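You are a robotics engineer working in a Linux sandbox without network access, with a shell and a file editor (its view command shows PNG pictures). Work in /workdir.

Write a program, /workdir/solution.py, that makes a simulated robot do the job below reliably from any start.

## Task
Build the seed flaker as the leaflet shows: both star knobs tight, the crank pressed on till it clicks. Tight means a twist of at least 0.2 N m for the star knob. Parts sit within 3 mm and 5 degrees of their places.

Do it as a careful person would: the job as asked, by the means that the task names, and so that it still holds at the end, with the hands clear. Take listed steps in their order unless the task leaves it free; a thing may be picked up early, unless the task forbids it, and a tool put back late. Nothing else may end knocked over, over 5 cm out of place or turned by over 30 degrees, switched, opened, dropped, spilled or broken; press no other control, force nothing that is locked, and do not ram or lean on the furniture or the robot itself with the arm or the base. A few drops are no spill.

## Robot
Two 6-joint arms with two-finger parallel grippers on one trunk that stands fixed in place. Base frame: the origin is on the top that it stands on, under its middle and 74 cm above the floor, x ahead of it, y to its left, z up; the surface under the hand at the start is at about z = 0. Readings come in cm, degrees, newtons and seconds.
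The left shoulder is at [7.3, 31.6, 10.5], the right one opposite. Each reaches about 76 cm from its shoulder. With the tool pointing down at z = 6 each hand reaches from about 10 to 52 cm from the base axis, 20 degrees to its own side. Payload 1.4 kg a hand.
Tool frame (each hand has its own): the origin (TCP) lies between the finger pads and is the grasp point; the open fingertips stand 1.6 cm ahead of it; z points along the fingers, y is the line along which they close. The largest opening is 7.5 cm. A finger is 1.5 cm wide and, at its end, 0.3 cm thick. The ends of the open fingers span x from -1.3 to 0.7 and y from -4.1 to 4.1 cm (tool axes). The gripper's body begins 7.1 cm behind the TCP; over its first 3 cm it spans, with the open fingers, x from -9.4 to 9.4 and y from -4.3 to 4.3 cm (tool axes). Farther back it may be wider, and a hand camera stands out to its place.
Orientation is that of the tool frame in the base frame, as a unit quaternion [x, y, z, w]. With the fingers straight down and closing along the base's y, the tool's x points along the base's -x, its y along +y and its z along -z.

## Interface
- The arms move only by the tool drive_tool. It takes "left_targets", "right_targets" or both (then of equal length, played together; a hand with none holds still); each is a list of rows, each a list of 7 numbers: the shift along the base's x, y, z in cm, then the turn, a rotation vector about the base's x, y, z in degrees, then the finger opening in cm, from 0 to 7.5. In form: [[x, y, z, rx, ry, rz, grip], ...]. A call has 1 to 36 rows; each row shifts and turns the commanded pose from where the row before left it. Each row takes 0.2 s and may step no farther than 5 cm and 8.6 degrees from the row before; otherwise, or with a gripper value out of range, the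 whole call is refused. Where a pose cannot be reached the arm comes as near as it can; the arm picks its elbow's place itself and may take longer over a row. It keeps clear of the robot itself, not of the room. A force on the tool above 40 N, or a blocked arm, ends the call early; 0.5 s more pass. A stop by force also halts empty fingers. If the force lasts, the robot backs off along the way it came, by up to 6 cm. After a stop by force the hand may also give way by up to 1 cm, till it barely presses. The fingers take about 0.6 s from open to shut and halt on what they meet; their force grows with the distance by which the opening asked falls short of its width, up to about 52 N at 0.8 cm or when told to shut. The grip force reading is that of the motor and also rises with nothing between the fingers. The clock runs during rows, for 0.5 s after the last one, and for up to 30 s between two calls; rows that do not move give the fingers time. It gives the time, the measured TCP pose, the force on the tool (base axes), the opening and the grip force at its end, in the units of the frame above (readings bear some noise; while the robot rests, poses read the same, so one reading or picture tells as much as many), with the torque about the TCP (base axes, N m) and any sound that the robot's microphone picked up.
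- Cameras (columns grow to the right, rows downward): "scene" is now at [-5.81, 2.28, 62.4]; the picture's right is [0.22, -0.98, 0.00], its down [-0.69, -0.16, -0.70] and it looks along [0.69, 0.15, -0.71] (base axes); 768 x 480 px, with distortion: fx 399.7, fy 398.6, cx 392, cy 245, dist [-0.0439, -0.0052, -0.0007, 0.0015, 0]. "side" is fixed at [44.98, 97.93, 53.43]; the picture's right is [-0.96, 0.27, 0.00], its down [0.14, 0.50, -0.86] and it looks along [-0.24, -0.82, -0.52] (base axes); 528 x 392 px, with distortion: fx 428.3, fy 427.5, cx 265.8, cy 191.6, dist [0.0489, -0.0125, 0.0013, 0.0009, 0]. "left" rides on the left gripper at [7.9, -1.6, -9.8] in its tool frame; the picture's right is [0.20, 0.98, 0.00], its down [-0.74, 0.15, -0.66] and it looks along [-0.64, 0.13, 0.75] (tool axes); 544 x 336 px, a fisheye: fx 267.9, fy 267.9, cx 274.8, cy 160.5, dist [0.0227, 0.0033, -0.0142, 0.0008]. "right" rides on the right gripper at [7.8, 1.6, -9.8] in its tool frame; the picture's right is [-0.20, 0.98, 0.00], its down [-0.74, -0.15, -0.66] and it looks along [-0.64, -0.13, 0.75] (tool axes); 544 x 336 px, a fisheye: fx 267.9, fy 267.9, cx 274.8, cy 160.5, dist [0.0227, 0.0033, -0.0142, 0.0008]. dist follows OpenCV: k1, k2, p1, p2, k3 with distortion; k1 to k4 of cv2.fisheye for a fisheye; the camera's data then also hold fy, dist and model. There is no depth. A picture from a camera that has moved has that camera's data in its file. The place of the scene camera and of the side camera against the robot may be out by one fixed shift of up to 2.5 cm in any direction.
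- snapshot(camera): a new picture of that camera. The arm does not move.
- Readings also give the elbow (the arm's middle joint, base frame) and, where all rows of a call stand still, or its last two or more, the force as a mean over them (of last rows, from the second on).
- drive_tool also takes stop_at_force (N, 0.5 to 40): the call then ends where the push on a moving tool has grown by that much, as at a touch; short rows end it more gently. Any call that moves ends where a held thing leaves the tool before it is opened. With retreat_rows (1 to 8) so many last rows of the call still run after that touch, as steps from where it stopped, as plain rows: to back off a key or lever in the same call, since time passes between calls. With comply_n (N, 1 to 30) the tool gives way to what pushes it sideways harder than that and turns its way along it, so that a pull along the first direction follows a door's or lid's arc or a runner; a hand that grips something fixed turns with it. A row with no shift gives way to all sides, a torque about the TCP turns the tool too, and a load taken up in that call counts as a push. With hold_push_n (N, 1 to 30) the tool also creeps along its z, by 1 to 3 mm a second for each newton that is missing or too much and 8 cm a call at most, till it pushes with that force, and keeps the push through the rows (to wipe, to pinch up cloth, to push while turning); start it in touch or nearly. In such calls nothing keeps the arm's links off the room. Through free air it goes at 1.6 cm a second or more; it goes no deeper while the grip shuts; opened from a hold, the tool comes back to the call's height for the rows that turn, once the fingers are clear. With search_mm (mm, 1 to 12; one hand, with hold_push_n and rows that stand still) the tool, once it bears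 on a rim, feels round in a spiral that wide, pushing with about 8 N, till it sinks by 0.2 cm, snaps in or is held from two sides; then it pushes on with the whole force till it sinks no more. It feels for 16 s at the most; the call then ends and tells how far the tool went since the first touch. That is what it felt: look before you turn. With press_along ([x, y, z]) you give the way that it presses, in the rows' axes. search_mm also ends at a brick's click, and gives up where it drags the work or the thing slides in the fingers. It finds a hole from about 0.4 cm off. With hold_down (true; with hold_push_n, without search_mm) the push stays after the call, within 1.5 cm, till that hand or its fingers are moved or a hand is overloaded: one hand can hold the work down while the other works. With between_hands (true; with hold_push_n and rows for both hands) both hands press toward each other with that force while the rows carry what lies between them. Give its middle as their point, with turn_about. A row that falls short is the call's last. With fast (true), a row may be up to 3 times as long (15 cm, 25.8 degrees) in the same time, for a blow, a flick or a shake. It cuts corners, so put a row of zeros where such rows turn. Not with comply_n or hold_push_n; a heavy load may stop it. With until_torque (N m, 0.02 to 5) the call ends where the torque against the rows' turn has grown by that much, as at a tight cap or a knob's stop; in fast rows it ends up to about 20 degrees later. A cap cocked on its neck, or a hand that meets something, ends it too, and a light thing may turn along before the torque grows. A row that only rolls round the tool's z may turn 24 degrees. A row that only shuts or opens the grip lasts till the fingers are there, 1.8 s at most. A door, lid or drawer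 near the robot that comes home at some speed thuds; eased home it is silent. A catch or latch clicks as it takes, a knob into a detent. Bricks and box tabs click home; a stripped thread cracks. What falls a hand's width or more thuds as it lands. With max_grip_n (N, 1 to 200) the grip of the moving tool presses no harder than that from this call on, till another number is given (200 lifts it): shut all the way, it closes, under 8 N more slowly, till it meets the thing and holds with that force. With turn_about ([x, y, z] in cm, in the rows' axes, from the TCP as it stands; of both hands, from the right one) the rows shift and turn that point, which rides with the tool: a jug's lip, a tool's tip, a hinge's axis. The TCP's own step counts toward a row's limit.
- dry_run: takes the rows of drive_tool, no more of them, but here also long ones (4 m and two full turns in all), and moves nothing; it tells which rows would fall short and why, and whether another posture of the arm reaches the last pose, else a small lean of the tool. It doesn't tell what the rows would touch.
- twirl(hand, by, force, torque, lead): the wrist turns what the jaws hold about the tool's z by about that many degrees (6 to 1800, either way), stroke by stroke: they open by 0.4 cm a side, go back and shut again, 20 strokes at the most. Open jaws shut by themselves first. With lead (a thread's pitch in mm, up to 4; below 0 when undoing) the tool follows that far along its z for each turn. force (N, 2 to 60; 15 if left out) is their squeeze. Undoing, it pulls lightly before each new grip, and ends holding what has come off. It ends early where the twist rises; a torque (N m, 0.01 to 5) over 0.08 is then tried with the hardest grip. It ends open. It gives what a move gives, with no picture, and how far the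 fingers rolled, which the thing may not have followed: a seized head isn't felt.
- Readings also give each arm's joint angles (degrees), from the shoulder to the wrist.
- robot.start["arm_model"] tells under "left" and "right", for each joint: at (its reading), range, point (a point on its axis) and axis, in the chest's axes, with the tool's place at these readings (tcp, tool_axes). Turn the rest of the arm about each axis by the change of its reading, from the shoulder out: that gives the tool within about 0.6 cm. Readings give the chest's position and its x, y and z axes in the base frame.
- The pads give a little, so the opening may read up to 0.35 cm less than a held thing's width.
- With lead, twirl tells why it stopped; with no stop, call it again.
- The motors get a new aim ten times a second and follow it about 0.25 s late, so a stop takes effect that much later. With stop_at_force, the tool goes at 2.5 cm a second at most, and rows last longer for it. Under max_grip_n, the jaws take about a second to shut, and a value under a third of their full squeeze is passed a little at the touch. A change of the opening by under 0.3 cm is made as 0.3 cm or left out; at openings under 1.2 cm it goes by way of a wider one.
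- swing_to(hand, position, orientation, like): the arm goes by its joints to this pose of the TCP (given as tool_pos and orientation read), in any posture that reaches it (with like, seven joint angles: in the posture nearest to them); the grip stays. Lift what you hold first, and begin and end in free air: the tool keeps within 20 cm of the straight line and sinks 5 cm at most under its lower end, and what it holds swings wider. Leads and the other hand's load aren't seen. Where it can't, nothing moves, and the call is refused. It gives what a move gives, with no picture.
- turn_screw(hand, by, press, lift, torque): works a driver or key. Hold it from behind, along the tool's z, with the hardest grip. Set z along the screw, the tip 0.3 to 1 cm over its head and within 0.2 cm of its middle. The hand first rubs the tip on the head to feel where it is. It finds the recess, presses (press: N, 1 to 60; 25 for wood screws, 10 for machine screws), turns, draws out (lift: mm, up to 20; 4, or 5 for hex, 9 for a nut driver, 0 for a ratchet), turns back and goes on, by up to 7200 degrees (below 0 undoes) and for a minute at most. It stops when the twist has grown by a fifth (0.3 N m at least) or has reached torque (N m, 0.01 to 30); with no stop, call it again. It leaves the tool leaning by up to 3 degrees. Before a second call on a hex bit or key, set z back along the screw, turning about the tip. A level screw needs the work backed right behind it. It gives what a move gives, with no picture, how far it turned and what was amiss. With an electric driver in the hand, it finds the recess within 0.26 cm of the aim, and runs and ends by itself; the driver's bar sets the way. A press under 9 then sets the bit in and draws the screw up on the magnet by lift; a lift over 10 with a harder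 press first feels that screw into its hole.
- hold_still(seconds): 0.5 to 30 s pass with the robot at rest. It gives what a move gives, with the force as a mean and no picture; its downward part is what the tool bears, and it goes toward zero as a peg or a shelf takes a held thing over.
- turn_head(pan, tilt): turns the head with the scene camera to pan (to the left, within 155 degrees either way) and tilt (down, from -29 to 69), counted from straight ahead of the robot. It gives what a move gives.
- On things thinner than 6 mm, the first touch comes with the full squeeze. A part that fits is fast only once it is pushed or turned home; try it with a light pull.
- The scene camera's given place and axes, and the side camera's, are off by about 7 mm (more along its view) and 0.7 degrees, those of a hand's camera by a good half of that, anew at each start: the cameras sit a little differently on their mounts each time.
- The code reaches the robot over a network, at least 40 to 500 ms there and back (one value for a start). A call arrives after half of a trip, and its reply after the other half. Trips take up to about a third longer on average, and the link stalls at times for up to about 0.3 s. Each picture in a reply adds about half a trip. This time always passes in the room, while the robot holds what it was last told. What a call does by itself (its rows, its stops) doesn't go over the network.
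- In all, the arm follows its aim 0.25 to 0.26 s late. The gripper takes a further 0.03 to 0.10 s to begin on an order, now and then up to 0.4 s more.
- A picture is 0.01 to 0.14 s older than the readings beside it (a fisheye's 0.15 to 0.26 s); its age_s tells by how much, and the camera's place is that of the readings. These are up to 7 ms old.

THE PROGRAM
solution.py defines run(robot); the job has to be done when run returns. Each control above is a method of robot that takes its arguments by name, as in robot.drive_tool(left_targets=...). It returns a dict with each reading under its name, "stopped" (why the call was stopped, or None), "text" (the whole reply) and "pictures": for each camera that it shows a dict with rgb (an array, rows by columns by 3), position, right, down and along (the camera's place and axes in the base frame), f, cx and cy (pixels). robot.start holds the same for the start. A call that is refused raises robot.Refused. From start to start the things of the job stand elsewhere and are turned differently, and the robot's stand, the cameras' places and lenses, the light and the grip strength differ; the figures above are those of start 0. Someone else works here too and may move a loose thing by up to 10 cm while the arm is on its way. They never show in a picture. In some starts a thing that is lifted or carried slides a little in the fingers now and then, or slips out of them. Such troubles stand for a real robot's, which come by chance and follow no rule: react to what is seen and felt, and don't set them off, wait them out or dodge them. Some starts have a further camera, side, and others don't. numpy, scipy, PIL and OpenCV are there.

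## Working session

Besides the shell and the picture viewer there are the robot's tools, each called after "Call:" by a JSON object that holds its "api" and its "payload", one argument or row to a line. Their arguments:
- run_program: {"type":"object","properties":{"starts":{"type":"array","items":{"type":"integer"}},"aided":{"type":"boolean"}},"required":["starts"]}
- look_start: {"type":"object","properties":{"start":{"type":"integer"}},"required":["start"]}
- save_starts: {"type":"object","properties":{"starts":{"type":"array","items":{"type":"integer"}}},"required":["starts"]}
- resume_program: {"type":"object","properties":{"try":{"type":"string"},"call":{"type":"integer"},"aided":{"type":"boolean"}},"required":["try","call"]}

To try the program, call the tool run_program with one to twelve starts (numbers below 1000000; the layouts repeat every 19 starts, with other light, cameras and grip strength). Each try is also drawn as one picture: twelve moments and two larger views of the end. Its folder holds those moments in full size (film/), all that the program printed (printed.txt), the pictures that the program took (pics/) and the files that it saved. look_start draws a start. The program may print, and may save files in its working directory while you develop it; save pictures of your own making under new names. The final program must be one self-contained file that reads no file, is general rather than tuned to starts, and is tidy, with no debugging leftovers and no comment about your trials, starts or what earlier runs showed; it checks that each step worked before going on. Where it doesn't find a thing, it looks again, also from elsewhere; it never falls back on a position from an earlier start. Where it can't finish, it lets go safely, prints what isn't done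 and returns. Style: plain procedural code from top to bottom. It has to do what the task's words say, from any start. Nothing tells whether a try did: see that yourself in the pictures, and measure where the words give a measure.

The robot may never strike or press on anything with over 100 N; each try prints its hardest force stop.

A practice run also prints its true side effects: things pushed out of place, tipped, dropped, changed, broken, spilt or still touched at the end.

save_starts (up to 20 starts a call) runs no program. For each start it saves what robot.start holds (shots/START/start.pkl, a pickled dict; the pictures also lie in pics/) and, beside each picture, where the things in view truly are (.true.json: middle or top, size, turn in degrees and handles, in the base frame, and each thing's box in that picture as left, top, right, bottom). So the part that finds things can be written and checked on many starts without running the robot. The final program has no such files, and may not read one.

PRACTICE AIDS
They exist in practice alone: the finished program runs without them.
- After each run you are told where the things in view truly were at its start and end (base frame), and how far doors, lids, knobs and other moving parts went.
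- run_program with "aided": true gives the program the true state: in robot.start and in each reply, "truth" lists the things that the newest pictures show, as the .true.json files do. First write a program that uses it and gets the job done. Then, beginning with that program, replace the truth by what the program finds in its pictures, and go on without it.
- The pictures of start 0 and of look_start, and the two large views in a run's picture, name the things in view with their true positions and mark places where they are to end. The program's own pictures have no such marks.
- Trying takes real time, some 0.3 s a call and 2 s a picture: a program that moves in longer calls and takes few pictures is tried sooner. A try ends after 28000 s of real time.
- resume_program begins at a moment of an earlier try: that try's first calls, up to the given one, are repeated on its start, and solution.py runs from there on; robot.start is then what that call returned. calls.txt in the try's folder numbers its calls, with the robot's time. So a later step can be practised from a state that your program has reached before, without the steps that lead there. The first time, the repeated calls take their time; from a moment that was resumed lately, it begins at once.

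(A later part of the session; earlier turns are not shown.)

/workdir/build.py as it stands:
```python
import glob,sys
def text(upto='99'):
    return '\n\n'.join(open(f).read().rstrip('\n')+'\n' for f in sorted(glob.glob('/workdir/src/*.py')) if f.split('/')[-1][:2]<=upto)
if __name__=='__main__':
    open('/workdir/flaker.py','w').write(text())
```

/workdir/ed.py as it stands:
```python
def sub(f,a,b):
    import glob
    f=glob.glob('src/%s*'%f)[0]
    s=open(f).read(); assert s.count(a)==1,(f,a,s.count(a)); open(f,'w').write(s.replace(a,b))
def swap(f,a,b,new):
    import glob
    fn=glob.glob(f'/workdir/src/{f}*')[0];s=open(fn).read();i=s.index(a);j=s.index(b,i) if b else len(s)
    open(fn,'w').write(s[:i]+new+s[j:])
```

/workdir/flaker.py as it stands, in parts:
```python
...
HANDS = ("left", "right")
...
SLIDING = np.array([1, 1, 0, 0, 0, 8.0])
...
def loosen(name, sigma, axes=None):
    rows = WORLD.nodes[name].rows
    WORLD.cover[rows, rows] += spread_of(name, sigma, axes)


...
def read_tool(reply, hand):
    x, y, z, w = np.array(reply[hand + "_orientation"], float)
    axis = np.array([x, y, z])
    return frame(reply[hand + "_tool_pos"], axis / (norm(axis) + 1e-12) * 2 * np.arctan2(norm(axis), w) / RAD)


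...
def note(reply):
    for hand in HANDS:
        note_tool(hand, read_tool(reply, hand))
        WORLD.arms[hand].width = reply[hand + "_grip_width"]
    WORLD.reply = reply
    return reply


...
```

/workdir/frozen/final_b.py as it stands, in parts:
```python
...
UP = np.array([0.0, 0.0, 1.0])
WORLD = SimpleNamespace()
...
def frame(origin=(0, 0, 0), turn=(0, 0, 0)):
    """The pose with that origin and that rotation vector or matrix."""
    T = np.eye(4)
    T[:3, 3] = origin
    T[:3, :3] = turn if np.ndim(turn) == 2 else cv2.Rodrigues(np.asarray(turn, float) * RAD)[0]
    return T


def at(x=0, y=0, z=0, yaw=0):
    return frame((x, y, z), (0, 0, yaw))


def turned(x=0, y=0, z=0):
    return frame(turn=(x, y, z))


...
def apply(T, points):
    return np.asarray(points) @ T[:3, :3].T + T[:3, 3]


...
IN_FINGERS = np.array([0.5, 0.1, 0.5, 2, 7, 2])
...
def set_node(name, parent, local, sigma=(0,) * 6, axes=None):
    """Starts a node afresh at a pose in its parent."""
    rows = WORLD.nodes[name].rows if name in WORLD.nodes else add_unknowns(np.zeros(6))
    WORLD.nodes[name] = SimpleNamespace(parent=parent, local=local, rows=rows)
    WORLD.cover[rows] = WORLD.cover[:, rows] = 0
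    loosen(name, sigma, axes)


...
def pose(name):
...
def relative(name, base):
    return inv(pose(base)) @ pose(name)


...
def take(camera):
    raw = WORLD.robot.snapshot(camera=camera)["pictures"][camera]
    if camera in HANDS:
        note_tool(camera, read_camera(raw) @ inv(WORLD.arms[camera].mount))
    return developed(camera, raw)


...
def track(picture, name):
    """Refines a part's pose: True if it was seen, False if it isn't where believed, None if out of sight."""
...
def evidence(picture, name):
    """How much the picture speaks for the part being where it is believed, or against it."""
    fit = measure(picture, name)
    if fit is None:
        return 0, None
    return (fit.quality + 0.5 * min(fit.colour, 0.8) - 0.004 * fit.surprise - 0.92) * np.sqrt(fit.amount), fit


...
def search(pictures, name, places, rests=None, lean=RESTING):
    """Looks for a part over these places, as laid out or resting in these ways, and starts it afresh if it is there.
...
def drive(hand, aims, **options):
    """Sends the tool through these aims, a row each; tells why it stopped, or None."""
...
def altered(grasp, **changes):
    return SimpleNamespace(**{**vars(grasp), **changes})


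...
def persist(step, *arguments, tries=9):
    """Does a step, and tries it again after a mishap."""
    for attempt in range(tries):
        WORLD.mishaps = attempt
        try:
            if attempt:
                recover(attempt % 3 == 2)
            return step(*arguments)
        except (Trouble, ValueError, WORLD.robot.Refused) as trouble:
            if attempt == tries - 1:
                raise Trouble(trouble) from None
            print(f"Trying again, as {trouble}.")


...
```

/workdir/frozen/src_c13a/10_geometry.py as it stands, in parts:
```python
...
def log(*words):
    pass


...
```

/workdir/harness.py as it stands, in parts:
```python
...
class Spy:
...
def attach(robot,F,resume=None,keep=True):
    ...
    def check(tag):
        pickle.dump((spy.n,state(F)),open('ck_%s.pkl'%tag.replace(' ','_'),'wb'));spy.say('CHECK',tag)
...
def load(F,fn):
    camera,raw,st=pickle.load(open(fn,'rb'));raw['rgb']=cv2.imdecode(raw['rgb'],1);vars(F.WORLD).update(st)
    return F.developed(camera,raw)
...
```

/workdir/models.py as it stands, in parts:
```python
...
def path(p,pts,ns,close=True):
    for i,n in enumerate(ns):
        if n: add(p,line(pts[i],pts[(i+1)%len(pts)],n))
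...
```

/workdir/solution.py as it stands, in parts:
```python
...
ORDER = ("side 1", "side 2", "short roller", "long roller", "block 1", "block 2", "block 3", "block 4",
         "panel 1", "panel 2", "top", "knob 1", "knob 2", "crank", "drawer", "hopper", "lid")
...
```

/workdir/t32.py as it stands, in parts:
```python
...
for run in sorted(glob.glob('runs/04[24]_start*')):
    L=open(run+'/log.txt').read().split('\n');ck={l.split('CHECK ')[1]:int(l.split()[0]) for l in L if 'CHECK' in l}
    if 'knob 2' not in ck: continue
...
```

```bash
cd /workdir && for r in 036 037 039 040 041 042 044 045; do grep -H "in hand" runs/${r}_*/log.txt; done | sed 's#runs/##;s#/log.txt##' | awk '{print}' | python3 -c "
import sys,re
for l in sys.stdin:
    v=[float(x) for x in re.search(r'\[(.*)\]',l).group(1).split()]
    if max(map(abs,v[:3]))>0.45 or max(map(abs,v[3:]))>6: print(l.strip()[:110])
"; grep -h "Trying again" runs/04[0-6]*/printed.txt | cut -c1-110 | sed 's/Trying again, as //' | sort | uniq -c | sort -rn | head -50; sed -n 1,14p src/30_state.py; sed -n '/^def set_node/,/^def learn/p' src/30_state.py
```

```text
039_start23:217 in hand block 1 [ 0.06 -0.03 -0.05  1.79 -7.96  2.29] 23
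041_start29:112 in hand side 1 [-0.8   0.12 -1.53  1.77 -3.21  0.39] 11
041_start32:1303 in hand hopper [-0.57 -0.02 -0.63  0.01 -0.34 -0.89] 11
042_start36:114 in hand side 2 [-0.85 -0.04 -2.66  0.08 -0.68 -0.26] 3
044_start48:280 in hand block 4 [ 0.63 -0.04 -0.02  1.7   3.17 -1.31] 15
044_start53:1186 in hand hopper [-0.07 -0.02 -0.1   0.09  6.05 -0.25] 11
     10 the side 2 is nowhere to be seen.
      7 the side 1 lies where no hand can take it.
      7 the panel 2 lies where no hand can take it.
      3 the hopper doesn't go in.
      3 the block 1 isn't where it was.
      2 the side 2 isn't where it was.
      2 the side 2 isn't where it seemed to be.
      2 the panel 2 isn't where it was.
      2 the knob 2 doesn't go in.
      2 the hopper isn't where it was.
      2 the fingers didn't close well on the hopper.
      2 the crank doesn't go in.
      1 the side 2 has slipped.
      1 the side 2 doesn't go in.
      1 the side 1 sticks on its way in.
      1 the panel 1 isn't where it was.
      1 the left arm finds no clear way.
      1 the knob 2 isn't where it was.
      1 the drawer isn't where it was.
      1 the block 4 isn't where it was.
      1 the block 3 isn't where it was.
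      1 the block 2 isn't where it was.
      1 an arm was stopped while reaching for the knob 2: left hand out of reach, approached as far a
      1 an arm was stopped while on its way: stopped in row 6 (left hand): the held thing left the to
      1 an arm was stopped while on its way: right hand out of reach, approached as far as the arm ca
      1 an arm was stopped while on its way: left hand out of reach, approached as far as the arm can
      1 an arm was stopped while lifting the top: stopped in row 5 (left hand): the held thing left t
      1 an arm was stopped while lifting the block 4: stopped in row 5 (left hand): the held thing le
# -------------------------------------------------------------------------------- what is believed
# Poses form a tree of nodes. WORLD.cover is the covariance of the small twists by which all nodes
# may be off, and of each arm's joint offsets and sag.

JOINTS = [0, 1, 3, 4, 5, 6]
LEAST_ELBOW = 28
PLAY = np.array([0.06, 0.06, 0.06, 0.15, 0.15, 0.15])
RESTING = np.array([0, 0, 0.03, 0.25, 0.25, 0])
LEANING = np.array([0, 0, 0.4, 8, 8, 0])
SLIDING = np.array([1, 1, 0, 0, 0, 8.0])
IN_FINGERS = np.array([0.5, 0.1, 0.5, 2, 7, 2])
TRAILING = np.array([0.25, -0.5, -0.35, 0.3, 0.5, 0.3])


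def set_node(name, parent, local, sigma=(0,) * 6, axes=None):
    """Starts a node afresh at a pose in its parent."""
    rows = WORLD.nodes[name].rows if name in WORLD.nodes else add_unknowns(np.zeros(6))
    WORLD.nodes[name] = SimpleNamespace(parent=parent, local=local, rows=rows)
    WORLD.cover[rows] = WORLD.cover[:, rows] = 0
    loosen(name, sigma, axes)


def spread_of(name, sigma, axes=None):
    """The covariance of a move of the node by about sigma, in its own frame or in the frame axes."""
    mix = np.eye(6) if axes is None else adjoint(inv(pose(name)) @ axes)
    return mix @ np.diag(np.square(sigma)) @ mix.T


def loosen(name, sigma, axes=None):
    rows = WORLD.nodes[name].rows
    WORLD.cover[rows, rows] += spread_of(name, sigma, axes)


def pose(name):
    if name is None:
        return np.eye(4)
    node = WORLD.nodes[name]
    if name in HANDS:
        return true_tool(name, WORLD.arms[name].q)
    return pose(node.parent) @ node.local


def relative(name, base):
    return inv(pose(base)) @ pose(name)


def sensitivity(name):
    """The twist of the node in the base frame for each of the unknowns."""
    if name is None:
        return np.zeros((6, len(WORLD.cover)))
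    node = WORLD.nodes[name]
    J = sensitivity(node.parent)
    J[:, node.rows] += adjoint(pose(name))
    if name in HANDS:
        arm = WORLD.arms[name]
        _, points, axes = chain(arm, arm.q + bend(arm, arm.q))
        joints = np.vstack([np.cross(points, axes).T * RAD, axes.T])
        J[:, arm.rows] += np.hstack([joints, joints[:, 1:4] * weight_on_joints(arm, arm.q)])
    return J


def relative_sensitivity(name, base):
    return adjoint(inv(pose(name))) @ (sensitivity(name) - sensitivity(base))


def doubt(name, base):
    """The covariance of the node's pose against the base node, along its own axes."""
    A = relative_sensitivity(name, base)
    return A @ WORLD.cover @ A.T


def hand_over(name, parent):
    """Lets the node ride on another parent from now on."""
    node, step = WORLD.nodes[name], np.eye(len(WORLD.cover))
    step[node.rows] = relative_sensitivity(name, parent)
    node.local, node.parent = relative(name, parent), parent
    WORLD.cover = step @ WORLD.cover @ step.T


def exchange(name, twin):
    """Lets two parts that look alike change their names."""
    WORLD.nodes[name], WORLD.nodes[twin] = WORLD.nodes[twin], WORLD.nodes[name]
    WORLD.found = {{name: twin, twin: name}.get(part, part) for part in WORLD.found}


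def learn(name, base, measured, information, pull=np.zeros(6)):
```

```bash
cd /workdir && python3 - <<'E'
from ed import sub,swap
sub('80','''    arm, name = WORLD.arms[hand], WORLD.arms[hand].holds
    if abs(arm.width - arm.grasp.width) > max(0.6, 0.3 * arm.grasp.width) or arm.width < 0.05:
        return False
    picture, tries = take(hand), []
    before = relative(name, hand)
    for swing, slide in product(range(-90, 91, 15), (1, 2.5)):
        T = at(z=1) @ turned(y=swing) @ at(z=-1) @ before
        set_node(name, hand, T, IN_FINGERS * (slide, 1, slide, 1, 1, 1), pose(hand) @ at(z=1))
        merit, fit = evidence(picture, name)
        if fit is not None and fit.good:
            tries.append((merit - abs(swing) / 200 - 0.1 * slide, relative(picture.eye, hand) @ fit.T))
    T = max(tries, key=lambda option: option[0], default=(0, before))[1]
    set_node(name, hand, T, IN_FINGERS, pose(hand) @ at(z=1))
    track(picture, name)
''','''    arm, name = WORLD.arms[hand], WORLD.arms[hand].holds
    before = relative(name, hand)
    if hangs_by_stud(hand) and arm.grasp.width > 1:
        before = frame(UP - apply(before, 12.7 * UP)) @ before
        arm.grasp = altered(arm.grasp, T=inv(before), width=arm.width)
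    if has_slipped(hand):
        return False
    picture, tries = take(hand), []
    for swing, slide, spin in product(range(-90, 91, 15), (1, 2.5), (0, -15, 15) if hangs_by_stud(hand) else [0]):
        T = at(z=1) @ turned(y=swing) @ at(z=-1) @ before @ at(yaw=spin)
        set_node(name, hand, T, play_in(hand) * (slide, 1, slide, 1, 1, 1), pose(hand) @ at(z=1))
        merit, fit = evidence(picture, name)
        if fit is not None and fit.good:
            tries.append((merit - abs(swing) / 200 - 0.1 * slide, relative(picture.eye, hand) @ fit.T))
    T = max(tries, key=lambda option: option[0], default=(0, before))[1]
    set_node(name, hand, T, play_in(hand), pose(hand) @ at(z=1))
    track(picture, name)
''')
sub('40','''def slip_of(name):''','''def hangs_by_stud(hand):
    """A side that slides down in the fingers can be caught by its stud."""
    arm = WORLD.arms[hand]
    return arm.holds in ("side 1", "side 2") and 0.25 < arm.width < 0.75


def play_in(hand):
    return IN_FINGERS + hangs_by_stud(hand) * np.array([0, 0, 0, 2, 0, 6])


def slip_of(name):''')
sub('40','''        return IN_FINGERS, pose(parent) @ at(z=1)''','''        return play_in(parent), pose(parent) @ at(z=1)''')
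sub('50','''def play(hand, path,''','''def has_slipped(hand):
    """Whether the fingers' opening no longer suits the grasp."""
    arm = WORLD.arms[hand]
    return abs(arm.width - arm.grasp.width) > max(0.6, 0.3 * arm.grasp.width) or arm.width < 0.05


def play(hand, path,''')
sub('50','''    return drive(hand, aims, **options)


def set_grip''','''    return drive(hand, aims, **options) or (load and has_slipped(hand) and f"the {arm.holds} has slipped")


def set_grip''')
E
grep -n "play(\|shift(\|go_straight(" src/85_foot.py; cat src/85_foot.py; cat full; cat mk; cat t22.py
```

```text
48:            must(play("left", straight("left", A, B, 1.2), way / max(norm(way), 3) * 6), "sliding the foot")
54:            must(play("left", [reach("left", tools[-1])] * 3, miss / norm(miss) * force), "sliding the foot")
56:            must(play("left", [WORLD.arms["left"].q] * 2), "sliding the foot")
# ---------------------------------------------------------------------------- the steps of their own

def site_pose():
    """Where the foot is to stand: near the right tray, and well within the reach of the left arm."""
    base = WORLD.arms["left"].points[0] * (1, 1, 0)
    for margin, angle in product((3, 2.5, 2, 1), range(-40, 20)):
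        site = at(*(base + 28 * heading(angle)), angle - 48)
        footprint = corners(*(np.linspace(-h - margin, h + margin, 8) for h in (7.5, 6)), [0])
        if not floor_under(apply(site, footprint)).any():
            return site
    raise Trouble("there is no room between the trays")


def slides(site):
    """The ways in which the left hand can slide the foot towards the site, by way of the middle of the gap."""
    now = at(*pose("foot")[:2, 3], 0, yaw_of(pose("foot")))
    lane = corners([site[0, 3]], np.arange(-10, 60.0), [0])
    left, right = WORLD.trays
    lane = lane[(floor_under(lane) == 0) & (lane[:, 1] < left.T[1, 3]) & (lane[:, 1] > right.T[1, 3])].mean(0)
    miss, around = wrapped(yaw_of(site) - yaw_of(now)), surroundings("left", ["foot"], [])
    for short in range(0, 180, 30):
        for turn, grasp in product((miss, miss - 360 * np.sign(miss)), GRASPS["foot"]):
            turn -= np.sign(turn) * short
            stops = [at(*lane, yaw_of(now) + turn * share) for share in np.linspace(0, 1, 5)] if abs(turn) > 15 else []
            stops = [now] + stops + ([] if short else [site])
            qs = [motors_for("left", stop @ grasp.T) for stop in stops]
            if (all(joint_margin("left", q) > 8 and clearance("left", q, around, 7.5) > 0.8 for q in qs)
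                    and np.abs(np.diff(qs, axis=0)).max() < 100):
                yield grasp, stops[1:]


def slide_foot():
    """The foot is too heavy to carry: the fingers hold it by its slots, take off some weight and slide it."""
    site = site_pose()
    for _ in range(4):
        if "foot" not in WORLD.found:
            look_for("foot")
        if norm(twist_of(inv(site) @ pose("foot")) / (2.5, 2.5, 9, 9, 9, 8)) < 1:
            WORLD.seats["foot"] = at()
            return
        grasp, stops = next(slides(site), (None, None))
        if grasp is None:
            break
        pick("left", "foot", grasp)
        tools = [at(z=0.3) @ stop @ inv(relative("foot", "left")) for stop in [pose("foot")] + stops]
        for A, B in zip(tools, tools[1:]):
            way = (B - A)[:3, 3]
            must(play("left", straight("left", A, B, 1.2), way / max(norm(way), 3) * 6), "sliding the foot")
        for force in np.arange(8, 22, 2.5):
            log("slid", twist_of(inv(stops[-1]) @ pose("foot")))
            miss = (stops[-1] - pose("foot"))[:3, 3] * (1, 1, 0)
            if norm(miss) < 1.4:
                break
            must(play("left", [reach("left", tools[-1])] * 3, miss / norm(miss) * force), "sliding the foot")
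        for _ in range(2):
            must(play("left", [WORLD.arms["left"].q] * 2), "sliding the foot")
        let_go("left", None, 1.0)
        set_node("foot", None, at(*pose("foot")[:2, 3], 0, yaw_of(pose("foot"))), RESTING + SLIDING * 0.3)
        glance("left", ["foot"])
    raise Trouble("the foot can't be brought into reach")
#!/bin/bash
# writes the logging full-run wrapper as solution.py, with a frozen copy of the code
cd /workdir; python3 build.py; mkdir -p frozen; rm -rf v/slot*; n=f$(date +%H%M%S); cp flaker.py frozen/$n.py
cat > solution.py <<F
import os;os.environ.setdefault('OMP_NUM_THREADS','1');os.environ.setdefault('OPENBLAS_NUM_THREADS','1')
import sys;sys.path[:0]=['/workdir','/workdir/frozen']
import harness,$n as F
def run(robot): harness.full(robot,F,drops=${1:-False})
F
#!/bin/bash
# usage: mk run checkpoint 'code'  -> writes solution.py, prints the call number
cd /workdir; python3 build.py
d=$(ls -d runs/$1* | awk '{print length, $0}' | sort -n | head -1 | cut -d" " -f2)
cat > solution.py <<F
import sys;sys.path.insert(0,'/workdir')
import harness,flaker as F,dbg,time,pickle,traceback
from flaker import *
def run(robot):
    r=harness.attach(robot,F,resume='/workdir/$d/ck_$2.pkl')
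    log=F.log;[vars(WORLD).setdefault(k,v) for k,v in dict(adrift=set(),begun={},mishaps=0).items()]
    def go(*names):
        for n in names: persist(fit,n,tries=3);r.check(n)
    try:
        $3
    except Exception: print(traceback.format_exc().replace('  File "/workdir/flaker.py", ','')[-400:])
F
python3 -c "import pickle,flaker;print('$d',pickle.load(open('$d/ck_$2.pkl','rb'))[0])"
import pickle,sys,numpy as np,flaker as F,time
np.set_printoptions(precision=2,suppress=True,linewidth=170)
n,st=pickle.load(open(sys.argv[1],'rb'));vars(F.WORLD).update(st);W=F.WORLD
name=sys.argv[2];hand=sys.argv[3];W.found.add(name)
print(F.twist_of(F.pose(name)),W.arms[hand].points[0],[(t.T[:2,3],t.half) for t in W.trays])
ar=F.surroundings(hand,[name],[]);names=sorted(W.found-{name})
for g in F.GRASPS[F.kind_of(name)]:
    t=F.pose(name)@g.T;q=F.motors_for(hand,t);c=F.clearances(hand,q,ar,g.width+g.spare)
    print(q.round(),F.motors_for(hand,F.at(z=5)@t)[2].round(),'%.2f'%F.ease(hand,[t,F.at(z=5)@t]),c[:3],names[c[3:].argmin()],c[3:].min().round(2))
print([(h,g.cost,i) for h,g,i in F.carries(name,F.pose(name),F.seat_goals(name))])
g=F.GRASPS[F.kind_of(name)][int(sys.argv[4])] if len(sys.argv)>4 else None
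if g:
    q=F.motors_for(hand,F.pose(name)@g.T);L=F.link_balls(hand,q)[5:];print(np.c_[L,F.room_at(L[:,:3])-L[:,3]])
    for s,T in F.gripper_bodies(F.true_tool(hand,q),3):
        P=F.apply(T,s['points']);print(P[F.room_at(P).argmin()],F.room_at(P).min())
```

```bash
cd /workdir && python3 - <<'E'
import glob,re
lo={}
for f in glob.glob('runs/04[245]*/log.txt'):
    cur=None
    for l in open(f):
        m=re.match(r'\d+ at (\w+).* ([\d.]+)$',l)
        if m: cur=m.group(1) if float(m.group(2))>0.1 else None;w0=float(m.group(2));continue
        m=re.search(r"drive_tool.*\], ([\d.]+)\)",l)
        if m and cur:
            w=float(m.group(1))
            if w>w0+0.45: cur=None
            else: lo.setdefault(cur,[]).append(w)
for k,v in lo.items(): print(k,min(v),max(v),sorted(v)[5])
E
./full; cat >> solution.py <<'E'
F.ORDER=F.ORDER[:2]
_p=F.persist
F.persist=lambda step,*a,tries=9:_p(step,*a,tries=min(tries,3))
E
cat solution.py
```

```text
foot 6.49 6.6 6.49
side 1.29 1.37 1.33
short 3.03 3.08 3.06
long 3.06 3.08 3.06
block 0.0 2.02 1.52
panel 0.29 0.33 0.29
top 3.2 3.67 3.57
knob 2.48 2.58 2.48
crank 0.41 0.46 0.41
drawer 0.9 1.25 0.9
hopper 0.0 0.61 0.0
lid 1.98 2.04 1.99
import os;os.environ.setdefault('OMP_NUM_THREADS','1');os.environ.setdefault('OPENBLAS_NUM_THREADS','1')
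import sys;sys.path[:0]=['/workdir','/workdir/frozen']
import harness,f122942 as F
def run(robot): harness.full(robot,F,drops=False)
F.ORDER=F.ORDER[:2]
_p=F.persist
F.persist=lambda step,*a,tries=9:_p(step,*a,tries=min(tries,3))
```

Call:
{"api": "run_program", "payload": {
  "starts": [62,63,70]
}}

```text
start 62: the program ran to its end; ended at 361 s after 116 calls; force stops 0; side effects: none; picture: runs/047_start62/film.png
truly, at the start (base frame, cm): flaker foot middle [40.6, 15.4, 1.3], turned -165.0 degrees; flaker side middle [43.4, 45.9, 7.0], turned -88.0 degrees; guard panel middle [40.5, 55.5, 3.4], turned -88.0 degrees; bearing block middle [31.9, 44.0, 1.9], turned -88.0 degrees; bearing block middle [25.9, 43.7, 1.9], turned -88.0 degrees; flaker side middle [43.6, 39.4, 7.0], turned 92.0 degrees; guard panel middle [46.0, 55.7, 3.4], turned -88.0 degrees; bearing block middle [32.1, 38.2, 1.9], turned -88.0 degrees; bearing block middle [26.1, 38.0, 1.9], turned -88.0 degrees; long roller middle [26.5, -4.4, 2.0], turned 0.0 degrees; short roller middle [33.2, -3.0, 2.0], turned 0.0 degrees; flaker top middle [29.1, 54.4, 1.9], turned -88.0 degrees; seed hopper middle [48.3, -21.1, 3.9], turned 158.0 degrees; hopper lid middle [34.8, -22.0, 2.1], turned -90.0 degrees; flake drawer middle [44.4, -11.0, 2.2], turned -90.0 degrees; star knob middle [26.0, -17.5, 1.2], turned -90.0 degrees
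truly, at the end (base frame, cm): flaker foot middle [29.7, 18.1, 1.3], turned -76.0 degrees; flaker side middle [28.7, 22.0, 7.6], turned -76.0 degrees; guard panel middle [40.5, 55.5, 3.4], turned -88.0 degrees; bearing block middle [31.9, 44.0, 1.9], turned -88.0 degrees; bearing block middle [25.9, 43.7, 1.9], turned -88.0 degrees; flaker side middle [30.7, 14.2, 7.6], turned 104.0 degrees; guard panel middle [46.0, 55.7, 3.4], turned -88.0 degrees; bearing block middle [32.1, 38.2, 1.9], turned -88.0 degrees; bearing block middle [26.1, 38.0, 1.9], turned -88.0 degrees; long roller middle [26.5, -4.4, 2.0], turned 0.0 degrees; short roller middle [33.2, -3.0, 2.0], turned 0.0 degrees; flaker top middle [29.1, 54.4, 1.9], turned -88.0 degrees; seed hopper middle [48.3, -21.1, 3.9], turned 158.0 degrees; hopper lid middle [34.8, -22.0, 2.1], turned -90.0 degrees; flake drawer middle [44.4, -11.0, 2.2], turned -90.0 degrees; star knob middle [26.0, -17.5, 1.2], turned -90.0 degrees
The seed flaker is built.
116 calls, wall 461 cpu 74

start 63: the program ran to its end; ended at 340 s after 102 calls; force stops 0; side effects: none; picture: runs/047_start63/film.png
truly, at the start (base frame, cm): flaker foot middle [33.0, 27.6, 1.3], turned -175.0 degrees; flaker side middle [39.2, 48.3, 7.0], turned -91.0 degrees; guard panel middle [36.9, 58.1, 3.4], turned -91.0 degrees; bearing block middle [27.7, 47.0, 1.9], turned -91.0 degrees; bearing block middle [21.7, 47.1, 1.9], turned -91.0 degrees; flaker side middle [39.1, 41.8, 7.0], turned 89.0 degrees; guard panel middle [42.4, 58.0, 3.4], turned -91.0 degrees; bearing block middle [27.5, 41.2, 1.9], turned -91.0 degrees; bearing block middle [21.5, 41.3, 1.9], turned -91.0 degrees; long roller middle [21.5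, 0.6, 2.0], turned 0.0 degrees; short roller middle [28.2, 2.0, 2.0], turned 0.0 degrees; flaker top middle [25.4, 57.6, 1.9], turned -91.0 degrees; seed hopper middle [42.1, -15.9, 3.9], turned -19.0 degrees; hopper lid middle [29.8, -17.0, 2.1], turned -90.0 degrees; flake drawer middle [39.4, -6.0, 2.2], turned -90.0 degrees; star knob middle [21.0, -12.5, 1.2], turned -90.0 degrees
truly, at the end (base frame, cm): flaker foot middle [30.1, 22.9, 1.3], turned -66.0 degrees; flaker side middle [28.5, 26.6, 7.6], turned -67.0 degrees; guard panel middle [36.9, 58.1, 3.4], turned -91.0 degrees; bearing block middle [27.7, 47.0, 1.9], turned -91.0 degrees; bearing block middle [21.7, 47.1, 1.9], turned -91.0 degrees; flaker side middle [31.8, 19.3, 7.6], turned 114.0 degrees; guard panel middle [42.4, 58.0, 3.4], turned -91.0 degrees; bearing block middle [27.5, 41.2, 1.9], turned -91.0 degrees; bearing block middle [21.5, 41.3, 1.9], turned -91.0 degrees; long roller middle [21.5, 0.6, 2.0], turned 0.0 degrees; short roller middle [28.2, 2.0, 2.0], turned 0.0 degrees; flaker top middle [25.4, 57.6, 1.9], turned -91.0 degrees; seed hopper middle [42.1, -15.9, 3.9], turned -19.0 degrees; hopper lid middle [29.8, -17.0, 2.1], turned -90.0 degrees; flake drawer middle [39.4, -6.0, 2.2], turned -90.0 degrees; star knob middle [21.0, -12.5, 1.2], turned -90.0 degrees
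The seed flaker is built.
102 calls, wall 421 cpu 65

start 70: the program ran to its end; ended at 349 s after 118 calls; force stops 0; side effects: none; picture: runs/047_start70/film.png
truly, at the start (base frame, cm): flaker foot middle [37.9, 22.4, 1.3], turned 179.0 degrees; flaker side middle [44.5, 45.5, 7.0], turned -90.0 degrees; guard panel middle [42.0, 55.2, 3.4], turned -90.0 degrees; bearing block middle [33.0, 44.0, 1.9], turned -90.0 degrees; bearing block middle [27.0, 44.0, 1.9], turned -90.0 degrees; flaker side middle [44.5, 39.8, 7.0], turned 90.0 degrees; guard panel middle [47.5, 55.2, 3.4], turned -90.0 degrees; bearing block middle [33.0, 38.2, 1.9], turned -90.0 degrees; bearing block middle [27.0, 38.2, 1.9], turned -90.0 degrees; long roller middle [26.5, -4.4, 2.0], turned 0.0 degrees; short roller middle [33.2, -3.0, 2.0], turned 0.0 degrees; flaker top middle [30.5, 54.5, 1.9], turned -90.0 degrees; seed hopper middle [44.5, -25.7, 3.9], turned -171.0 degrees; hopper lid middle [34.8, -22.0, 2.1], turned -90.0 degrees; flake drawer middle [44.4, -11.0, 2.2], turned -90.0 degrees; star knob middle [35.3, -12.8, 1.2], turned -71.0 degrees
truly, at the end (base frame, cm): flaker foot middle [30.1, 17.3, 1.3], turned -79.0 degrees; flaker side middle [29.4, 21.2, 7.6], turned -79.0 degrees; guard panel middle [42.0, 55.2, 3.4], turned -90.0 degrees; bearing block middle [33.0, 44.0, 1.9], turned -90.0 degrees; bearing block middle [27.0, 44.0, 1.9], turned -90.0 degrees; flaker side middle [31.0, 13.3, 7.6], turned 101.0 degrees; guard panel middle [47.5, 55.2, 3.4], turned -90.0 degrees; bearing block middle [33.0, 38.2, 1.9], turned -90.0 degrees; bearing block middle [27.0, 38.2, 1.9], turned -90.0 degrees; long roller middle [26.5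, -4.4, 2.0], turned 0.0 degrees; short roller middle [33.2, -3.0, 2.0], turned 0.0 degrees; flaker top middle [30.5, 54.5, 1.9], turned -90.0 degrees; seed hopper middle [44.5, -25.7, 3.9], turned -171.0 degrees; hopper lid middle [34.8, -22.0, 2.1], turned -90.0 degrees; flake drawer middle [44.4, -11.0, 2.2], turned -90.0 degrees; star knob middle [35.3, -12.8, 1.2], turned -71.0 degrees
The seed flaker is built.
118 calls, wall 437 cpu 66
```

```bash
cd /workdir && for s in 63 70; do echo $s; python3 - <<E
import json,glob
c=[l.split() for l in open('runs/046_start$s/calls.txt')]
pics=sorted(glob.glob('runs/046_start$s/pics/*.png'))[4:]
snaps=[x for x in c if x[3]=='snapshot']
for p,x in list(zip(pics,snaps))[26:40]: print(p.split('/')[-1],x[0],x[1],end=' | ')
print()
E
done; sed -n 88,104p runs/046_start63/calls.txt | tr '\n' ';'; echo; W=130 ./lg 047_start63 78 96; W=130 ./lg 047_start70 78 104 | grep -v saw; sed -n '/^def note/,/^def true_tool/p;/^def begin/,$p' src/30_state.py
```

```text
63
100_left.png 77 283.4 | 101_right.png 78 284.2 | 103_left.png 80 290.7 | 110_left.png 86 309.2 | 118_left.png 92 332.1 | 121_left.png 95 346.0 | 124_left.png 97 360.2 | 126_left.png 99 363.4 | 129_left.png 101 391.5 | 131_left.png 103 400.2 | 133_left.png 105 408.2 | 137_left.png 108 419.2 | 143_right.png 113 441.8 | 145_right.png 115 447.7 | 
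70
107_right.png 84 263.0 | 110_left.png 87 271.3 | 111_right.png 88 271.6 | 114_right.png 90 273.7 | 120_right.png 95 290.8 | 122_left.png 97 293.4 | 123_right.png 98 293.7 | 125_right.png 100 295.7 | 131_right.png 105 309.4 | 133_left.png 107 312.1 | 134_right.png 108 312.3 | 141_right.png 114 324.0 | 145_right.png 118 331.6 | 148_left.png 120 334.3 | 
88 313.7 s drive_tool;89 321.9 s drive_tool;90 323.4 s drive_tool;91 331.7 s drive_tool;92 332.1 s snapshot;93 342.6 s drive_tool;94 345.6 s drive_tool;95 346.0 s snapshot;96 359.8 s drive_tool;97 360.2 s snapshot;98 363.0 s drive_tool;99 363.4 s snapshot;100 391.1 s drive_tool;101 391.5 s snapshot;102 399.8 s drive_tool;103 400.2 s snapshot;104 407.8 s drive_tool;

78 pic right |foot q0.84 c0.74 s0 a33 |side 1 q0.85 c0.91 s1 a36 
78 saw {'foot': True, 'side 1': True}
78 seated side 1 [Y, Y] [-0.02 0.03 0.02 -0.07 0.05 -0.33] [-0.02 0.03 0.02 -0.07 0.05 -0.33]
78 CHECK side 1
78 TIME wall 324 robot 241 cpu 61
79 l28} t=274 ([38.87, 42.23, 16.23], [-0.9, -0.5, 0.9], 5.15) 
79 arrived 0.2
80 pic left |side 2 q0.78 c0.98 s3 a50 
80 saw {'side 2': True}
80 over side 2 [ 0.06 0.12 -0.07 0.08 -0.11 -0.55]
81 l11} t=278 ([39.05, 42.05, 10.84], [2.9, 1.6, 1.7], 3.64) 
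82 l1} t=279 ([39.0, 42.05, 10.76], [2.5, 1.4, 1.3], 1.34) 
82 at side 2 [-0.12 -0.01 0. -0.07 0.16 0.05] 1.34
83 l5} t=281 ([38.91, 41.97, 13.86], [-3.3, -0.8, -3.8], 1.34) 
84 r22} t=286 ([25.76, -35.83, 19.44], [0.3, 0.8, -0.1], 7.5) 
84 arrived 0.1
85 l33} t=294 ([31.74, 18.99, 14.53], [-0.5, -0.9, 0.0], 1.34) 
85 arrived 0.1
86 pic left |side 2 q0.68 c0.98 s1 a51 |side 2 wide q0.69 c0.98 s0 a51 |foot q0.91 c0.92 s1 a14 |side 1 q0.75 c0.92 s4 a80 
86 saw {'side 2': True, 'foot': True, 'side 1': True}
87 r25} t=301 ([33.46, 4.04, 9.13], [1.2, 0.3, 2.0], 7.5) 
87 arrived 0.4
88 pic right |foot q0.74 c0.80 s5 a29 |side 2 q0.93 c0.97 s7 a19 |side 1 q0.84 c0.94 s5 a17 
88 saw {'foot': True, 'side 2': True, 'side 1': True}
89 r18} t=307 ([17.7, 3.12, 13.36], [0.8, -0.8, 0.5], 7.5) 
89 arrived 0.3
90 l9} t=310 ([31.68, 19.11, 13.14], [-0.7, -0.4, 0.7], 1.34) 
91 pic left |foot q0.83 c0.94 s0 a15 |side 2 q0.71 c0.98 s1 a52 |side 2 wide q0.72 c0.98 s0 a51 |side 1 q0.75 c0.92 s1 a81 
91 saw {'foot': True, 'side 2': True, 'side 1': True}
92 pic right |foot q0.72 c0.74 s2 a27 |side 2 q0.79 c0.98 s3 a30 |side 1 q0.73 c0.87 s5 a35 
92 saw {'foot': True, 'side 2': True, 'side 1': True}
92 line side 2 0.30 [-0.24 -0.3 0. ] [0.3 0.26 0.11] [1. 1. 1. 1. 1. 1.]
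93 l6} t=314 ([31.88, 19.01, 12.01], [1.4, -1.3, 0.3], 1.34) 
93 entered side 2 0.84 [-0.14 -1.5 0. ]
94 l7} t=316 ([31.72, 19.0, 11.34], [2.5, -1.1, 4.0], 1.34) 
94 home side 2 0.07 [ 0.88 -0.95 0. ]
95 l1} t=318 ([31.73, 19.03, 11.34], [1.0, 0.1, 0.0], 2.55) 
96 l5} t=320 ([31.61, 19.17, 14.13], [-3.9, 1.4, -2.5], 2.55) 

78 pic left |foot q0.95 c0.80 s0 a18 |side 1 q0.77 c0.93 s0 a42 
79 pic right |foot q0.78 c0.80 s4 a28 |side 1 q0.78 c0.98 s3 a45 
79 line side 1 0.33 [ 0.21 -0.93 0. ] [0.96 0.71 0.82] [1. 1. 1. 1. 1. 1.]
80 l9} t=267 ([29.28, 21.63, 12.74], [0.0, -0.3, 0.2], 1.34) 
80 line side 1 0.36 [0.56 0.04 0. ] [0.66 0.12 0.59] [ True True True True True True]
81 l9} t=269 ([29.3, 21.66, 12.57], [0.3, -0.9, -0.3], 1.34) 
81 line side 1 0.18 [0.22 0.47 0. ] [0.49 0.27 0.23] [ True False False False True True]
82 l9} t=272 ([29.28, 21.71, 12.71], [0.7, 1.4, 0.9], 1.34) 
82 line side 1 0.32 [-0. -0.18 0. ] [0.22 0.14 0.34] [False True True True False False]
83 l6} t=274 ([29.47, 21.64, 11.71], [-0.2, -0.3, 0.3], 1.34) 
83 entered side 1 0.74 [-0.46 -0.74 0. ]
84 l7} t=276 ([29.32, 21.64, 10.91], [1.6, -1.0, 2.6], 1.34) 
84 home side 1 0.09 [0.65 0.27 0. ]
85 l1} t=276 ([29.45, 21.61, 10.74], [2.1, 0.1, 0.9], 2.44) 
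86 l5} t=278 ([29.29, 21.68, 13.87], [-2.3, 0.9, -1.4], 2.44) 
87 pic left |foot q0.95 c0.81 s0 a18 |side 1 q0.78 c0.98 s2 a50 
88 pic right |foot q0.78 c0.75 s0 a24 |side 1 q0.78 c0.98 s0 a44 
88 seated side 1 [Y, Y] [-0.01 0.03 0.03 -0.15 0.09 -0.26] [-0.01 0.03 0.03 -0.15 0.09 -0.26]
88 CHECK side 1
88 TIME wall 340 robot 256 cpu 62
89 l25} t=284 ([44.45, 40.37, 15.89], [0.5, 0.0, 1.7], 5.15) 
89 arrived 0.3
90 pic left |side 2 q0.80 c0.98 s1 a50 
90 over side 2 [-0.14 -0.29 -0.05 0. 0.15 -0.28]
91 l9} t=287 ([44.33, 40.56, 15.83], [0.0, -0.8, 1.4], 5.15) 
92 pic left |side 2 q0.81 c0.98 s0 a46 
92 over side 2 [-0.01 -0.07 -0.06 -0.08 0.05 -0.14]
93 l11} t=290 ([44.31, 39.88, 10.41], [2.8, 1.1, 0.4], 3.64) 
94 l1} t=291 ([44.3, 39.8, 10.42], [2.1, 0.6, 0.4], 1.34) 
94 at side 2 [ 0. 0.01 -0.01 0.05 0.18 0.28] 1.34
95 l5} t=293 ([44.25, 39.74, 13.56], [-3.6, -0.8, -3.4], 1.34) 
96 r20} t=297 ([27.11, -37.2, 19.38], [0.5, 2.0, -1.8], 7.5) 
96 arrived 0.2
97 l34} t=305 ([30.96, 13.97, 14.43], [-0.5, -1.3, 1.0], 1.34) 
97 arrived 0.3
98 pic left |side 2 q0.78 c0.92 s1 a42 |foot q0.94 c0.90 s0 a10 |side 1 q0.81 c0.88 s4 a75 
99 r22} t=311 ([26.79, -3.07, 12.97], [0.4, -0.6, 1.4], 7.5) 
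99 arrived 0.2
100 pic right |side 2 q0.79 c0.98 s4 a30 |foot q0.58 c0.76 s1 a23 |foot wide q0.62 c0.81 s0 a24 |side 1 q0.78 c0.87 s1 a6 
101 r12} t=315 ([15.64, -3.84, 12.58], [1.2, -0.6, -2.5], 7.5) 
101 arrived 0.2
102 l9} t=317 ([30.97, 14.02, 12.92], [-0.1, 0.1, -0.3], 1.34) 
103 pic left |foot q0.96 c0.92 s1 a12 |side 2 q0.81 c0.94 s0 a42 |side 1 q0.82 c0.88 s1 a76 
104 pic right |foot q0.54 c0.79 s3 a24 BAD |foot wide q0.60 c0.74 s3 a22 |side 2 q0.78 c0.98 s5 a29 |side 1 q0.55 c0.86 s0 a28 |si
104 line side 2 0.26 [ 0.92 -0.94 0. ] [1.04 0.27 1.3 ] [1. 1. 1. 1. 1. 1.]
def note_tool(hand, T):
    """Takes in a new reading of the tool's pose: the farther it went, the more of its play is new."""
    arm, node = WORLD.arms[hand], WORLD.nodes[hand]
    q = joints_for(arm, T)
    kept = np.exp(-norm(q - arm.q) / 50)
    arm.q, node.local = q, twist(twist_of(node.local) * kept)
    WORLD.cover[node.rows] *= kept
    WORLD.cover[:, node.rows] *= kept
    loosen(hand, PLAY * np.sqrt(1.005 - kept ** 2))


def note(reply):
    for hand in HANDS:
        note_tool(hand, read_tool(reply, hand))
        WORLD.arms[hand].width = reply[hand + "_grip_width"]
    WORLD.reply = reply
    return reply


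def begin(robot):
def begin(robot):
    start = robot.start
    start = robot.start
    vars(WORLD).update(robot=robot, cover=np.zeros((0, 0)), nodes={}, arms={}, found=set(), seats={}, begun={},
    vars(WORLD).update(robot=robot, cover=np.zeros((0, 0)), nodes={}, arms={}, found=set(), seats={}, begun={},
                       trays=[], racks=[], unknown={}, adrift=set(), mishaps=0, dice=np.random.default_rng(1))
                       trays=[], racks=[], unknown={}, adrift=set(), mishaps=0, dice=np.random.default_rng(1))
    chest = frame(start["chest position"], np.array(start["chest axes"], float).T)
    chest = frame(start["chest position"], np.array(start["chest axes"], float).T)
    for hand in HANDS:
    for hand in HANDS:
        arm = WORLD.arms[hand] = upright_arm(start["arm_model"][hand], chest)
        arm = WORLD.arms[hand] = upright_arm(start["arm_model"][hand], chest)
        read = read_tool(start, hand)
        read = read_tool(start, hand)
        vars(arm).update(q=joints_for(arm, read), aim=read, lag=TRAILING, planned=joints_for(arm, read),
        vars(arm).update(q=joints_for(arm, read), aim=read, lag=TRAILING, planned=joints_for(arm, read),
                         course=np.zeros(6), grip=7.5, holds=None, seat=at(), lens=start["pictures"][hand],
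                         course=np.zeros(6), grip=7.5, holds=None, seat=at(), lens=start["pictures"][hand],
                         mount=inv(read) @ read_camera(start["pictures"][hand]),
                         mount=inv(read) @ read_camera(start["pictures"][hand]),
                         errors=np.array([0, 0, 0, 0, 0, 0, 0.1, 0.2, 0.1]),
                         errors=np.array([0, 0, 0, 0, 0, 0, 0.1, 0.2, 0.1]),
                         rows=add_unknowns([2.5] * 6 + [0.15, 0.25, 0.3]))
                         rows=add_unknowns([2.5] * 6 + [0.15, 0.25, 0.3]))
        arm.unstand = at(*-arm.points[0, :2])
        arm.unstand = at(*-arm.points[0, :2])
        set_node(hand + " stand", None, inv(arm.unstand), [0.7, 0.7, 0.7, 0.5, 0.5, 0.1])
        set_node(hand + " stand", None, inv(arm.unstand), [0.7, 0.7, 0.7, 0.5, 0.5, 0.1])
        set_node(hand, hand + " stand", at(), PLAY)
        set_node(hand, hand + " stand", at(), PLAY)
        set_node(hand + " eye", hand, arm.mount, [0.25, 0.25, 0.6, 0.3, 0.3, 0.3])
        set_node(hand + " eye", hand, arm.mount, [0.25, 0.25, 0.6, 0.3, 0.3, 0.3])
    note(start)
    note(start)
```

```bash
cd /workdir && cat > rs <<'E'
#!/bin/bash
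# usage: rs statefile 'code' -> resume wrapper with a state from another try of the same start
cd /workdir; python3 build.py
cat > solution.py <<F
import sys;sys.path.insert(0,'/workdir')
import harness,flaker as F,dbg,time,pickle,traceback
from flaker import *
def run(robot):
    r=harness.attach(robot,F);log=F.log
    vars(WORLD).update(pickle.load(open('/workdir/runs/$1','rb'))[-1],robot=r)
    note(robot.start)
    for h in HANDS: a=WORLD.arms[h];a.aim=read_tool(robot.start,h);a.planned=a.q;WORLD.adrift.add(h)
    loosen('foot',SLIDING*0.4)
    rec=F.recover
    def recover(afresh): r.check("t%d"%r.n);rec(afresh)
    F.recover=recover
    try:
        $2
    except Exception: r.check('end');print(traceback.format_exc().replace('  File "/workdir/flaker.py", ','')[-400:])
F
E
chmod +x rs; ./rs 047_start63/st/0086.pkl "recover(False);persist(install,'side 2',tries=4)"; sed -n 76,84p runs/046_start70/calls.txt | tr '\n' ';'; sed -n 80,88p runs/046_start63/calls.txt | tr '\n' ';'
```

```text
76 241.8 s snapshot;77 244.7 s drive_tool;78 245.6 s drive_tool;79 247.2 s drive_tool;80 251.8 s drive_tool;81 257.9 s drive_tool;82 258.0 s snapshot;83 262.9 s drive_tool;84 263.0 s snapshot;80 290.7 s snapshot;81 294.2 s drive_tool;82 295.5 s drive_tool;83 297.4 s drive_tool;84 302.6 s drive_tool;85 308.8 s drive_tool;86 309.2 s snapshot;87 311.3 s drive_tool;88 313.7 s drive_tool;
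```

Call:
{"api": "resume_program", "payload": {
  "try": "046_start63",
  "call": 85
}}

```text
start 63: the program ran to its end; ended at 359 s after 21 calls; force stops 0; side effects: none; picture: runs/048_start63/film.png
truly, at the start (base frame, cm): flaker foot middle [33.0, 27.6, 1.3], turned -175.0 degrees; flaker side middle [39.2, 48.3, 7.0], turned -91.0 degrees; guard panel middle [36.9, 58.1, 3.4], turned -91.0 degrees; bearing block middle [27.7, 47.0, 1.9], turned -91.0 degrees; bearing block middle [21.7, 47.1, 1.9], turned -91.0 degrees; flaker side middle [39.1, 41.8, 7.0], turned 89.0 degrees; guard panel middle [42.4, 58.0, 3.4], turned -91.0 degrees; bearing block middle [27.5, 41.2, 1.9], turned -91.0 degrees; bearing block middle [21.5, 41.3, 1.9], turned -91.0 degrees; long roller middle [21.5, 0.6, 2.0], turned 0.0 degrees; short roller middle [28.2, 2.0, 2.0], turned 0.0 degrees; flaker top middle [25.4, 57.6, 1.9], turned -91.0 degrees; seed hopper middle [42.1, -15.9, 3.9], turned -19.0 degrees; hopper lid middle [29.8, -17.0, 2.1], turned -90.0 degrees; flake drawer middle [39.4, -6.0, 2.2], turned -90.0 degrees; star knob middle [21.0, -12.5, 1.2], turned -90.0 degrees
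truly, at the end (base frame, cm): flaker foot middle [30.4, 22.6, 1.3], turned -70.0 degrees; flaker side middle [29.0, 26.3, 7.6], turned -70.0 degrees; guard panel middle [36.9, 58.0, 3.4], turned -91.0 degrees; bearing block middle [27.7, 47.0, 1.9], turned -91.0 degrees; bearing block middle [21.7, 47.1, 1.9], turned -91.0 degrees; flaker side middle [31.7, 18.8, 7.6], turned 110.0 degrees; guard panel middle [42.4, 57.9, 3.4], turned -91.0 degrees; bearing block middle [27.5, 41.2, 1.9], turned -91.0 degrees; bearing block middle [21.5, 41.3, 1.9], turned -91.0 degrees; long roller middle [21.5, 0.6, 2.0], turned 0.0 degrees; short roller middle [28.2, 2.0, 2.0], turned 0.0 degrees; flaker top middle [25.4, 57.5, 1.9], turned -91.0 degrees; seed hopper middle [42.1, -15.9, 3.9], turned -19.0 degrees; hopper lid middle [29.8, -17.0, 2.1], turned -90.0 degrees; flake drawer middle [39.4, -6.0, 2.2], turned -90.0 degrees; star knob middle [21.0, -12.5, 1.2], turned -90.0 degrees
```

```bash
cd /workdir && W=170 ./lg 048_start63 0 30 | grep -v saw; ./rs 047_start70/st/0098.pkl "recover(False);persist(install,'side 2',tries=4)"
```

```text
0 CHECK t0
1 pic left |side 2 q0.77 c0.98 s0 a37 
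1 in hand side 2 [ 0.14 -0.03 0.11 -0.59 -2.08 -3.13] 18
2 l6} t=314 ([31.58, 18.45, 17.14], [-1.8, 1.8, -2.3], 0.45) 
3 r7} t=316 ([25.79, -35.81, 19.39], [-0.9, -0.2, -2.1], 7.5) 
3 arrived 0.1
4 l9} t=319 ([31.56, 18.8, 16.0], [-0.7, -1.3, 1.2], 0.45) 
4 drift [-0.11 1.52 1.6 -1.14 -0.49 -0.16]
5 pic left |foot q0.83 c0.77 s2 a15 |side 2 q0.82 c0.98 s1 a40 |side 1 q0.77 c0.91 s4 a75 
6 r24} t=327 ([14.96, 4.15, 15.2], [-0.9, -2.2, -2.2], 7.5) 
6 arrived 0.2
7 pic right |foot q0.70 c0.83 s8 a25 |foot wide q0.75 c0.77 s2 a25 |side 2 q0.74 c0.97 s6 a26 |side 1 q0.68 c0.97 s0 a28 |side 1 wide q0.68 c0.97 s0 a28 
8 r29} t=335 ([35.87, 6.32, 13.48], [-3.3, -3.5, -2.0], 7.5) 
8 arrived 0.4
9 l9} t=338 ([31.38, 18.66, 16.0], [0.4, 0.0, -0.9], 0.45) 
10 pic left |foot q0.87 c0.62 s2 a15 |side 2 q0.78 c0.98 s1 a40 |side 1 q0.73 c0.93 s5 a77 
11 pic right |foot q0.62 c0.97 s9 a19 |foot wide q0.66 c0.97 s1 a16 |side 2 q0.72 c0.98 s8 a32 |side 1 q0.85 c0.60 s0 a16 
11 line side 2 -0.01 [-1.29 -1.49 0. ] [1.49 1.49 0.1 ] [1. 1. 1. 1. 1. 1.]
12 l9} t=342 ([31.51, 18.61, 16.09], [-0.3, -0.4, 0.8], 0.45) 
12 line side 2 0.07 [ 0.33 -0.74 0. ] [0.77 0.03 0.82] [False True True True False False]
13 l9} t=345 ([31.7, 18.66, 16.37], [0.4, -0.1, 0.5], 0.45) 
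13 line side 2 0.35 [-0.12 1.54 0. ] [1.57 1.01 1.33] [ True True True True True True]
14 l9} t=348 ([31.53, 18.66, 16.25], [-0.6, 0.2, 0.7], 0.45) 
14 line side 2 0.23 [-0.77 -0.05 0. ] [0.86 0.45 0.51] [ True True True True True True]
15 l9} t=350 ([31.55, 18.6, 16.22], [0.5, -0.2, -0.3], 0.45) 
15 line side 2 0.20 [ 0.11 -0.06 0. ] [0.3 0.16 0.32] [ True True True True True True]
16 l6} t=352 ([31.8, 18.49, 15.23], [-0.2, -0.4, -0.5], 0.45) 
16 entered side 2 0.78 [ 0.05 -1.02 0. ]
17 l7} t=355 ([31.62, 18.49, 14.33], [2.6, -1.0, 2.9], 0.45) 
17 home side 2 -0.09 [ 0.6 -0.82 0. ]
18 l1} t=356 ([31.66, 18.48, 14.31], [2.2, -0.1, 1.4], 1.65) 
19 l5} t=358 ([31.33, 18.58, 17.0], [-2.5, 0.6, -2.6], 1.65) 
20 pic left |foot q0.88 c0.77 s2 a13 |side 2 q0.79 c0.98 s4 a48 |side 1 q0.71 c0.94 s0 a76 |side 1 wide q0.72 c0.94 s0 a76 
21 pic right |foot q0.69 c0.96 s0 a19 |foot wide q0.71 c0.96 s0 a19 |side 2 q0.74 c0.88 s1 a34 |side 1 q0.83 c0.87 s1 a18 
21 seated side 2 [Y, Y] [ 0.04 0.01 -0.02 -0.03 -0.27 -0.64] [ 0.04 0.01 -0.02 -0.03 -0.27 -0.64]
```

Call:
{"api": "resume_program", "payload": {
  "try": "046_start70",
  "call": 81
}}

```text
start 70: the program ran to its end; ended at 320 s after 32 calls; force stops 0; side effects: none; picture: runs/049_start70/film.png
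truly, at the start (base frame, cm): flaker foot middle [37.9, 22.4, 1.3], turned 179.0 degrees; flaker side middle [44.5, 45.5, 7.0], turned -90.0 degrees; guard panel middle [42.0, 55.2, 3.4], turned -90.0 degrees; bearing block middle [33.0, 44.0, 1.9], turned -90.0 degrees; bearing block middle [27.0, 44.0, 1.9], turned -90.0 degrees; flaker side middle [44.5, 39.8, 7.0], turned 90.0 degrees; guard panel middle [47.5, 55.2, 3.4], turned -90.0 degrees; bearing block middle [33.0, 38.2, 1.9], turned -90.0 degrees; bearing block middle [27.0, 38.2, 1.9], turned -90.0 degrees; long roller middle [26.5, -4.4, 2.0], turned 0.0 degrees; short roller middle [33.2, -3.0, 2.0], turned 0.0 degrees; flaker top middle [30.5, 54.5, 1.9], turned -90.0 degrees; seed hopper middle [44.5, -25.7, 3.9], turned -171.0 degrees; hopper lid middle [34.8, -22.0, 2.1], turned -90.0 degrees; flake drawer middle [44.4, -11.0, 2.2], turned -90.0 degrees; star knob middle [35.3, -12.8, 1.2], turned -71.0 degrees
truly, at the end (base frame, cm): flaker foot middle [29.9, 17.3, 1.3], turned -79.0 degrees; flaker side middle [29.1, 21.3, 7.6], turned -79.0 degrees; guard panel middle [42.5, 53.6, 3.4], turned -92.0 degrees; bearing block middle [33.1, 42.6, 1.9], turned -92.0 degrees; bearing block middle [27.1, 42.8, 1.9], turned -92.0 degrees; flaker side middle [30.7, 13.4, 7.6], turned 101.0 degrees; guard panel middle [48.0, 53.5, 3.4], turned -92.0 degrees; bearing block middle [32.9, 36.8, 1.9], turned -92.0 degrees; bearing block middle [26.9, 37.0, 1.9], turned -92.0 degrees; long roller middle [26.5, -4.4, 2.0], turned 0.0 degrees; short roller middle [33.2, -3.0, 2.0], turned 0.0 degrees; flaker top middle [30.9, 53.2, 1.9], turned -92.0 degrees; seed hopper middle [44.5, -25.7, 3.9],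 turned -171.0 degrees; hopper lid middle [34.8, -22.0, 2.1], turned -90.0 degrees; flake drawer middle [44.4, -11.0, 2.2], turned -90.0 degrees; star knob middle [35.3, -12.8, 1.2], turned -71.0 degrees
```

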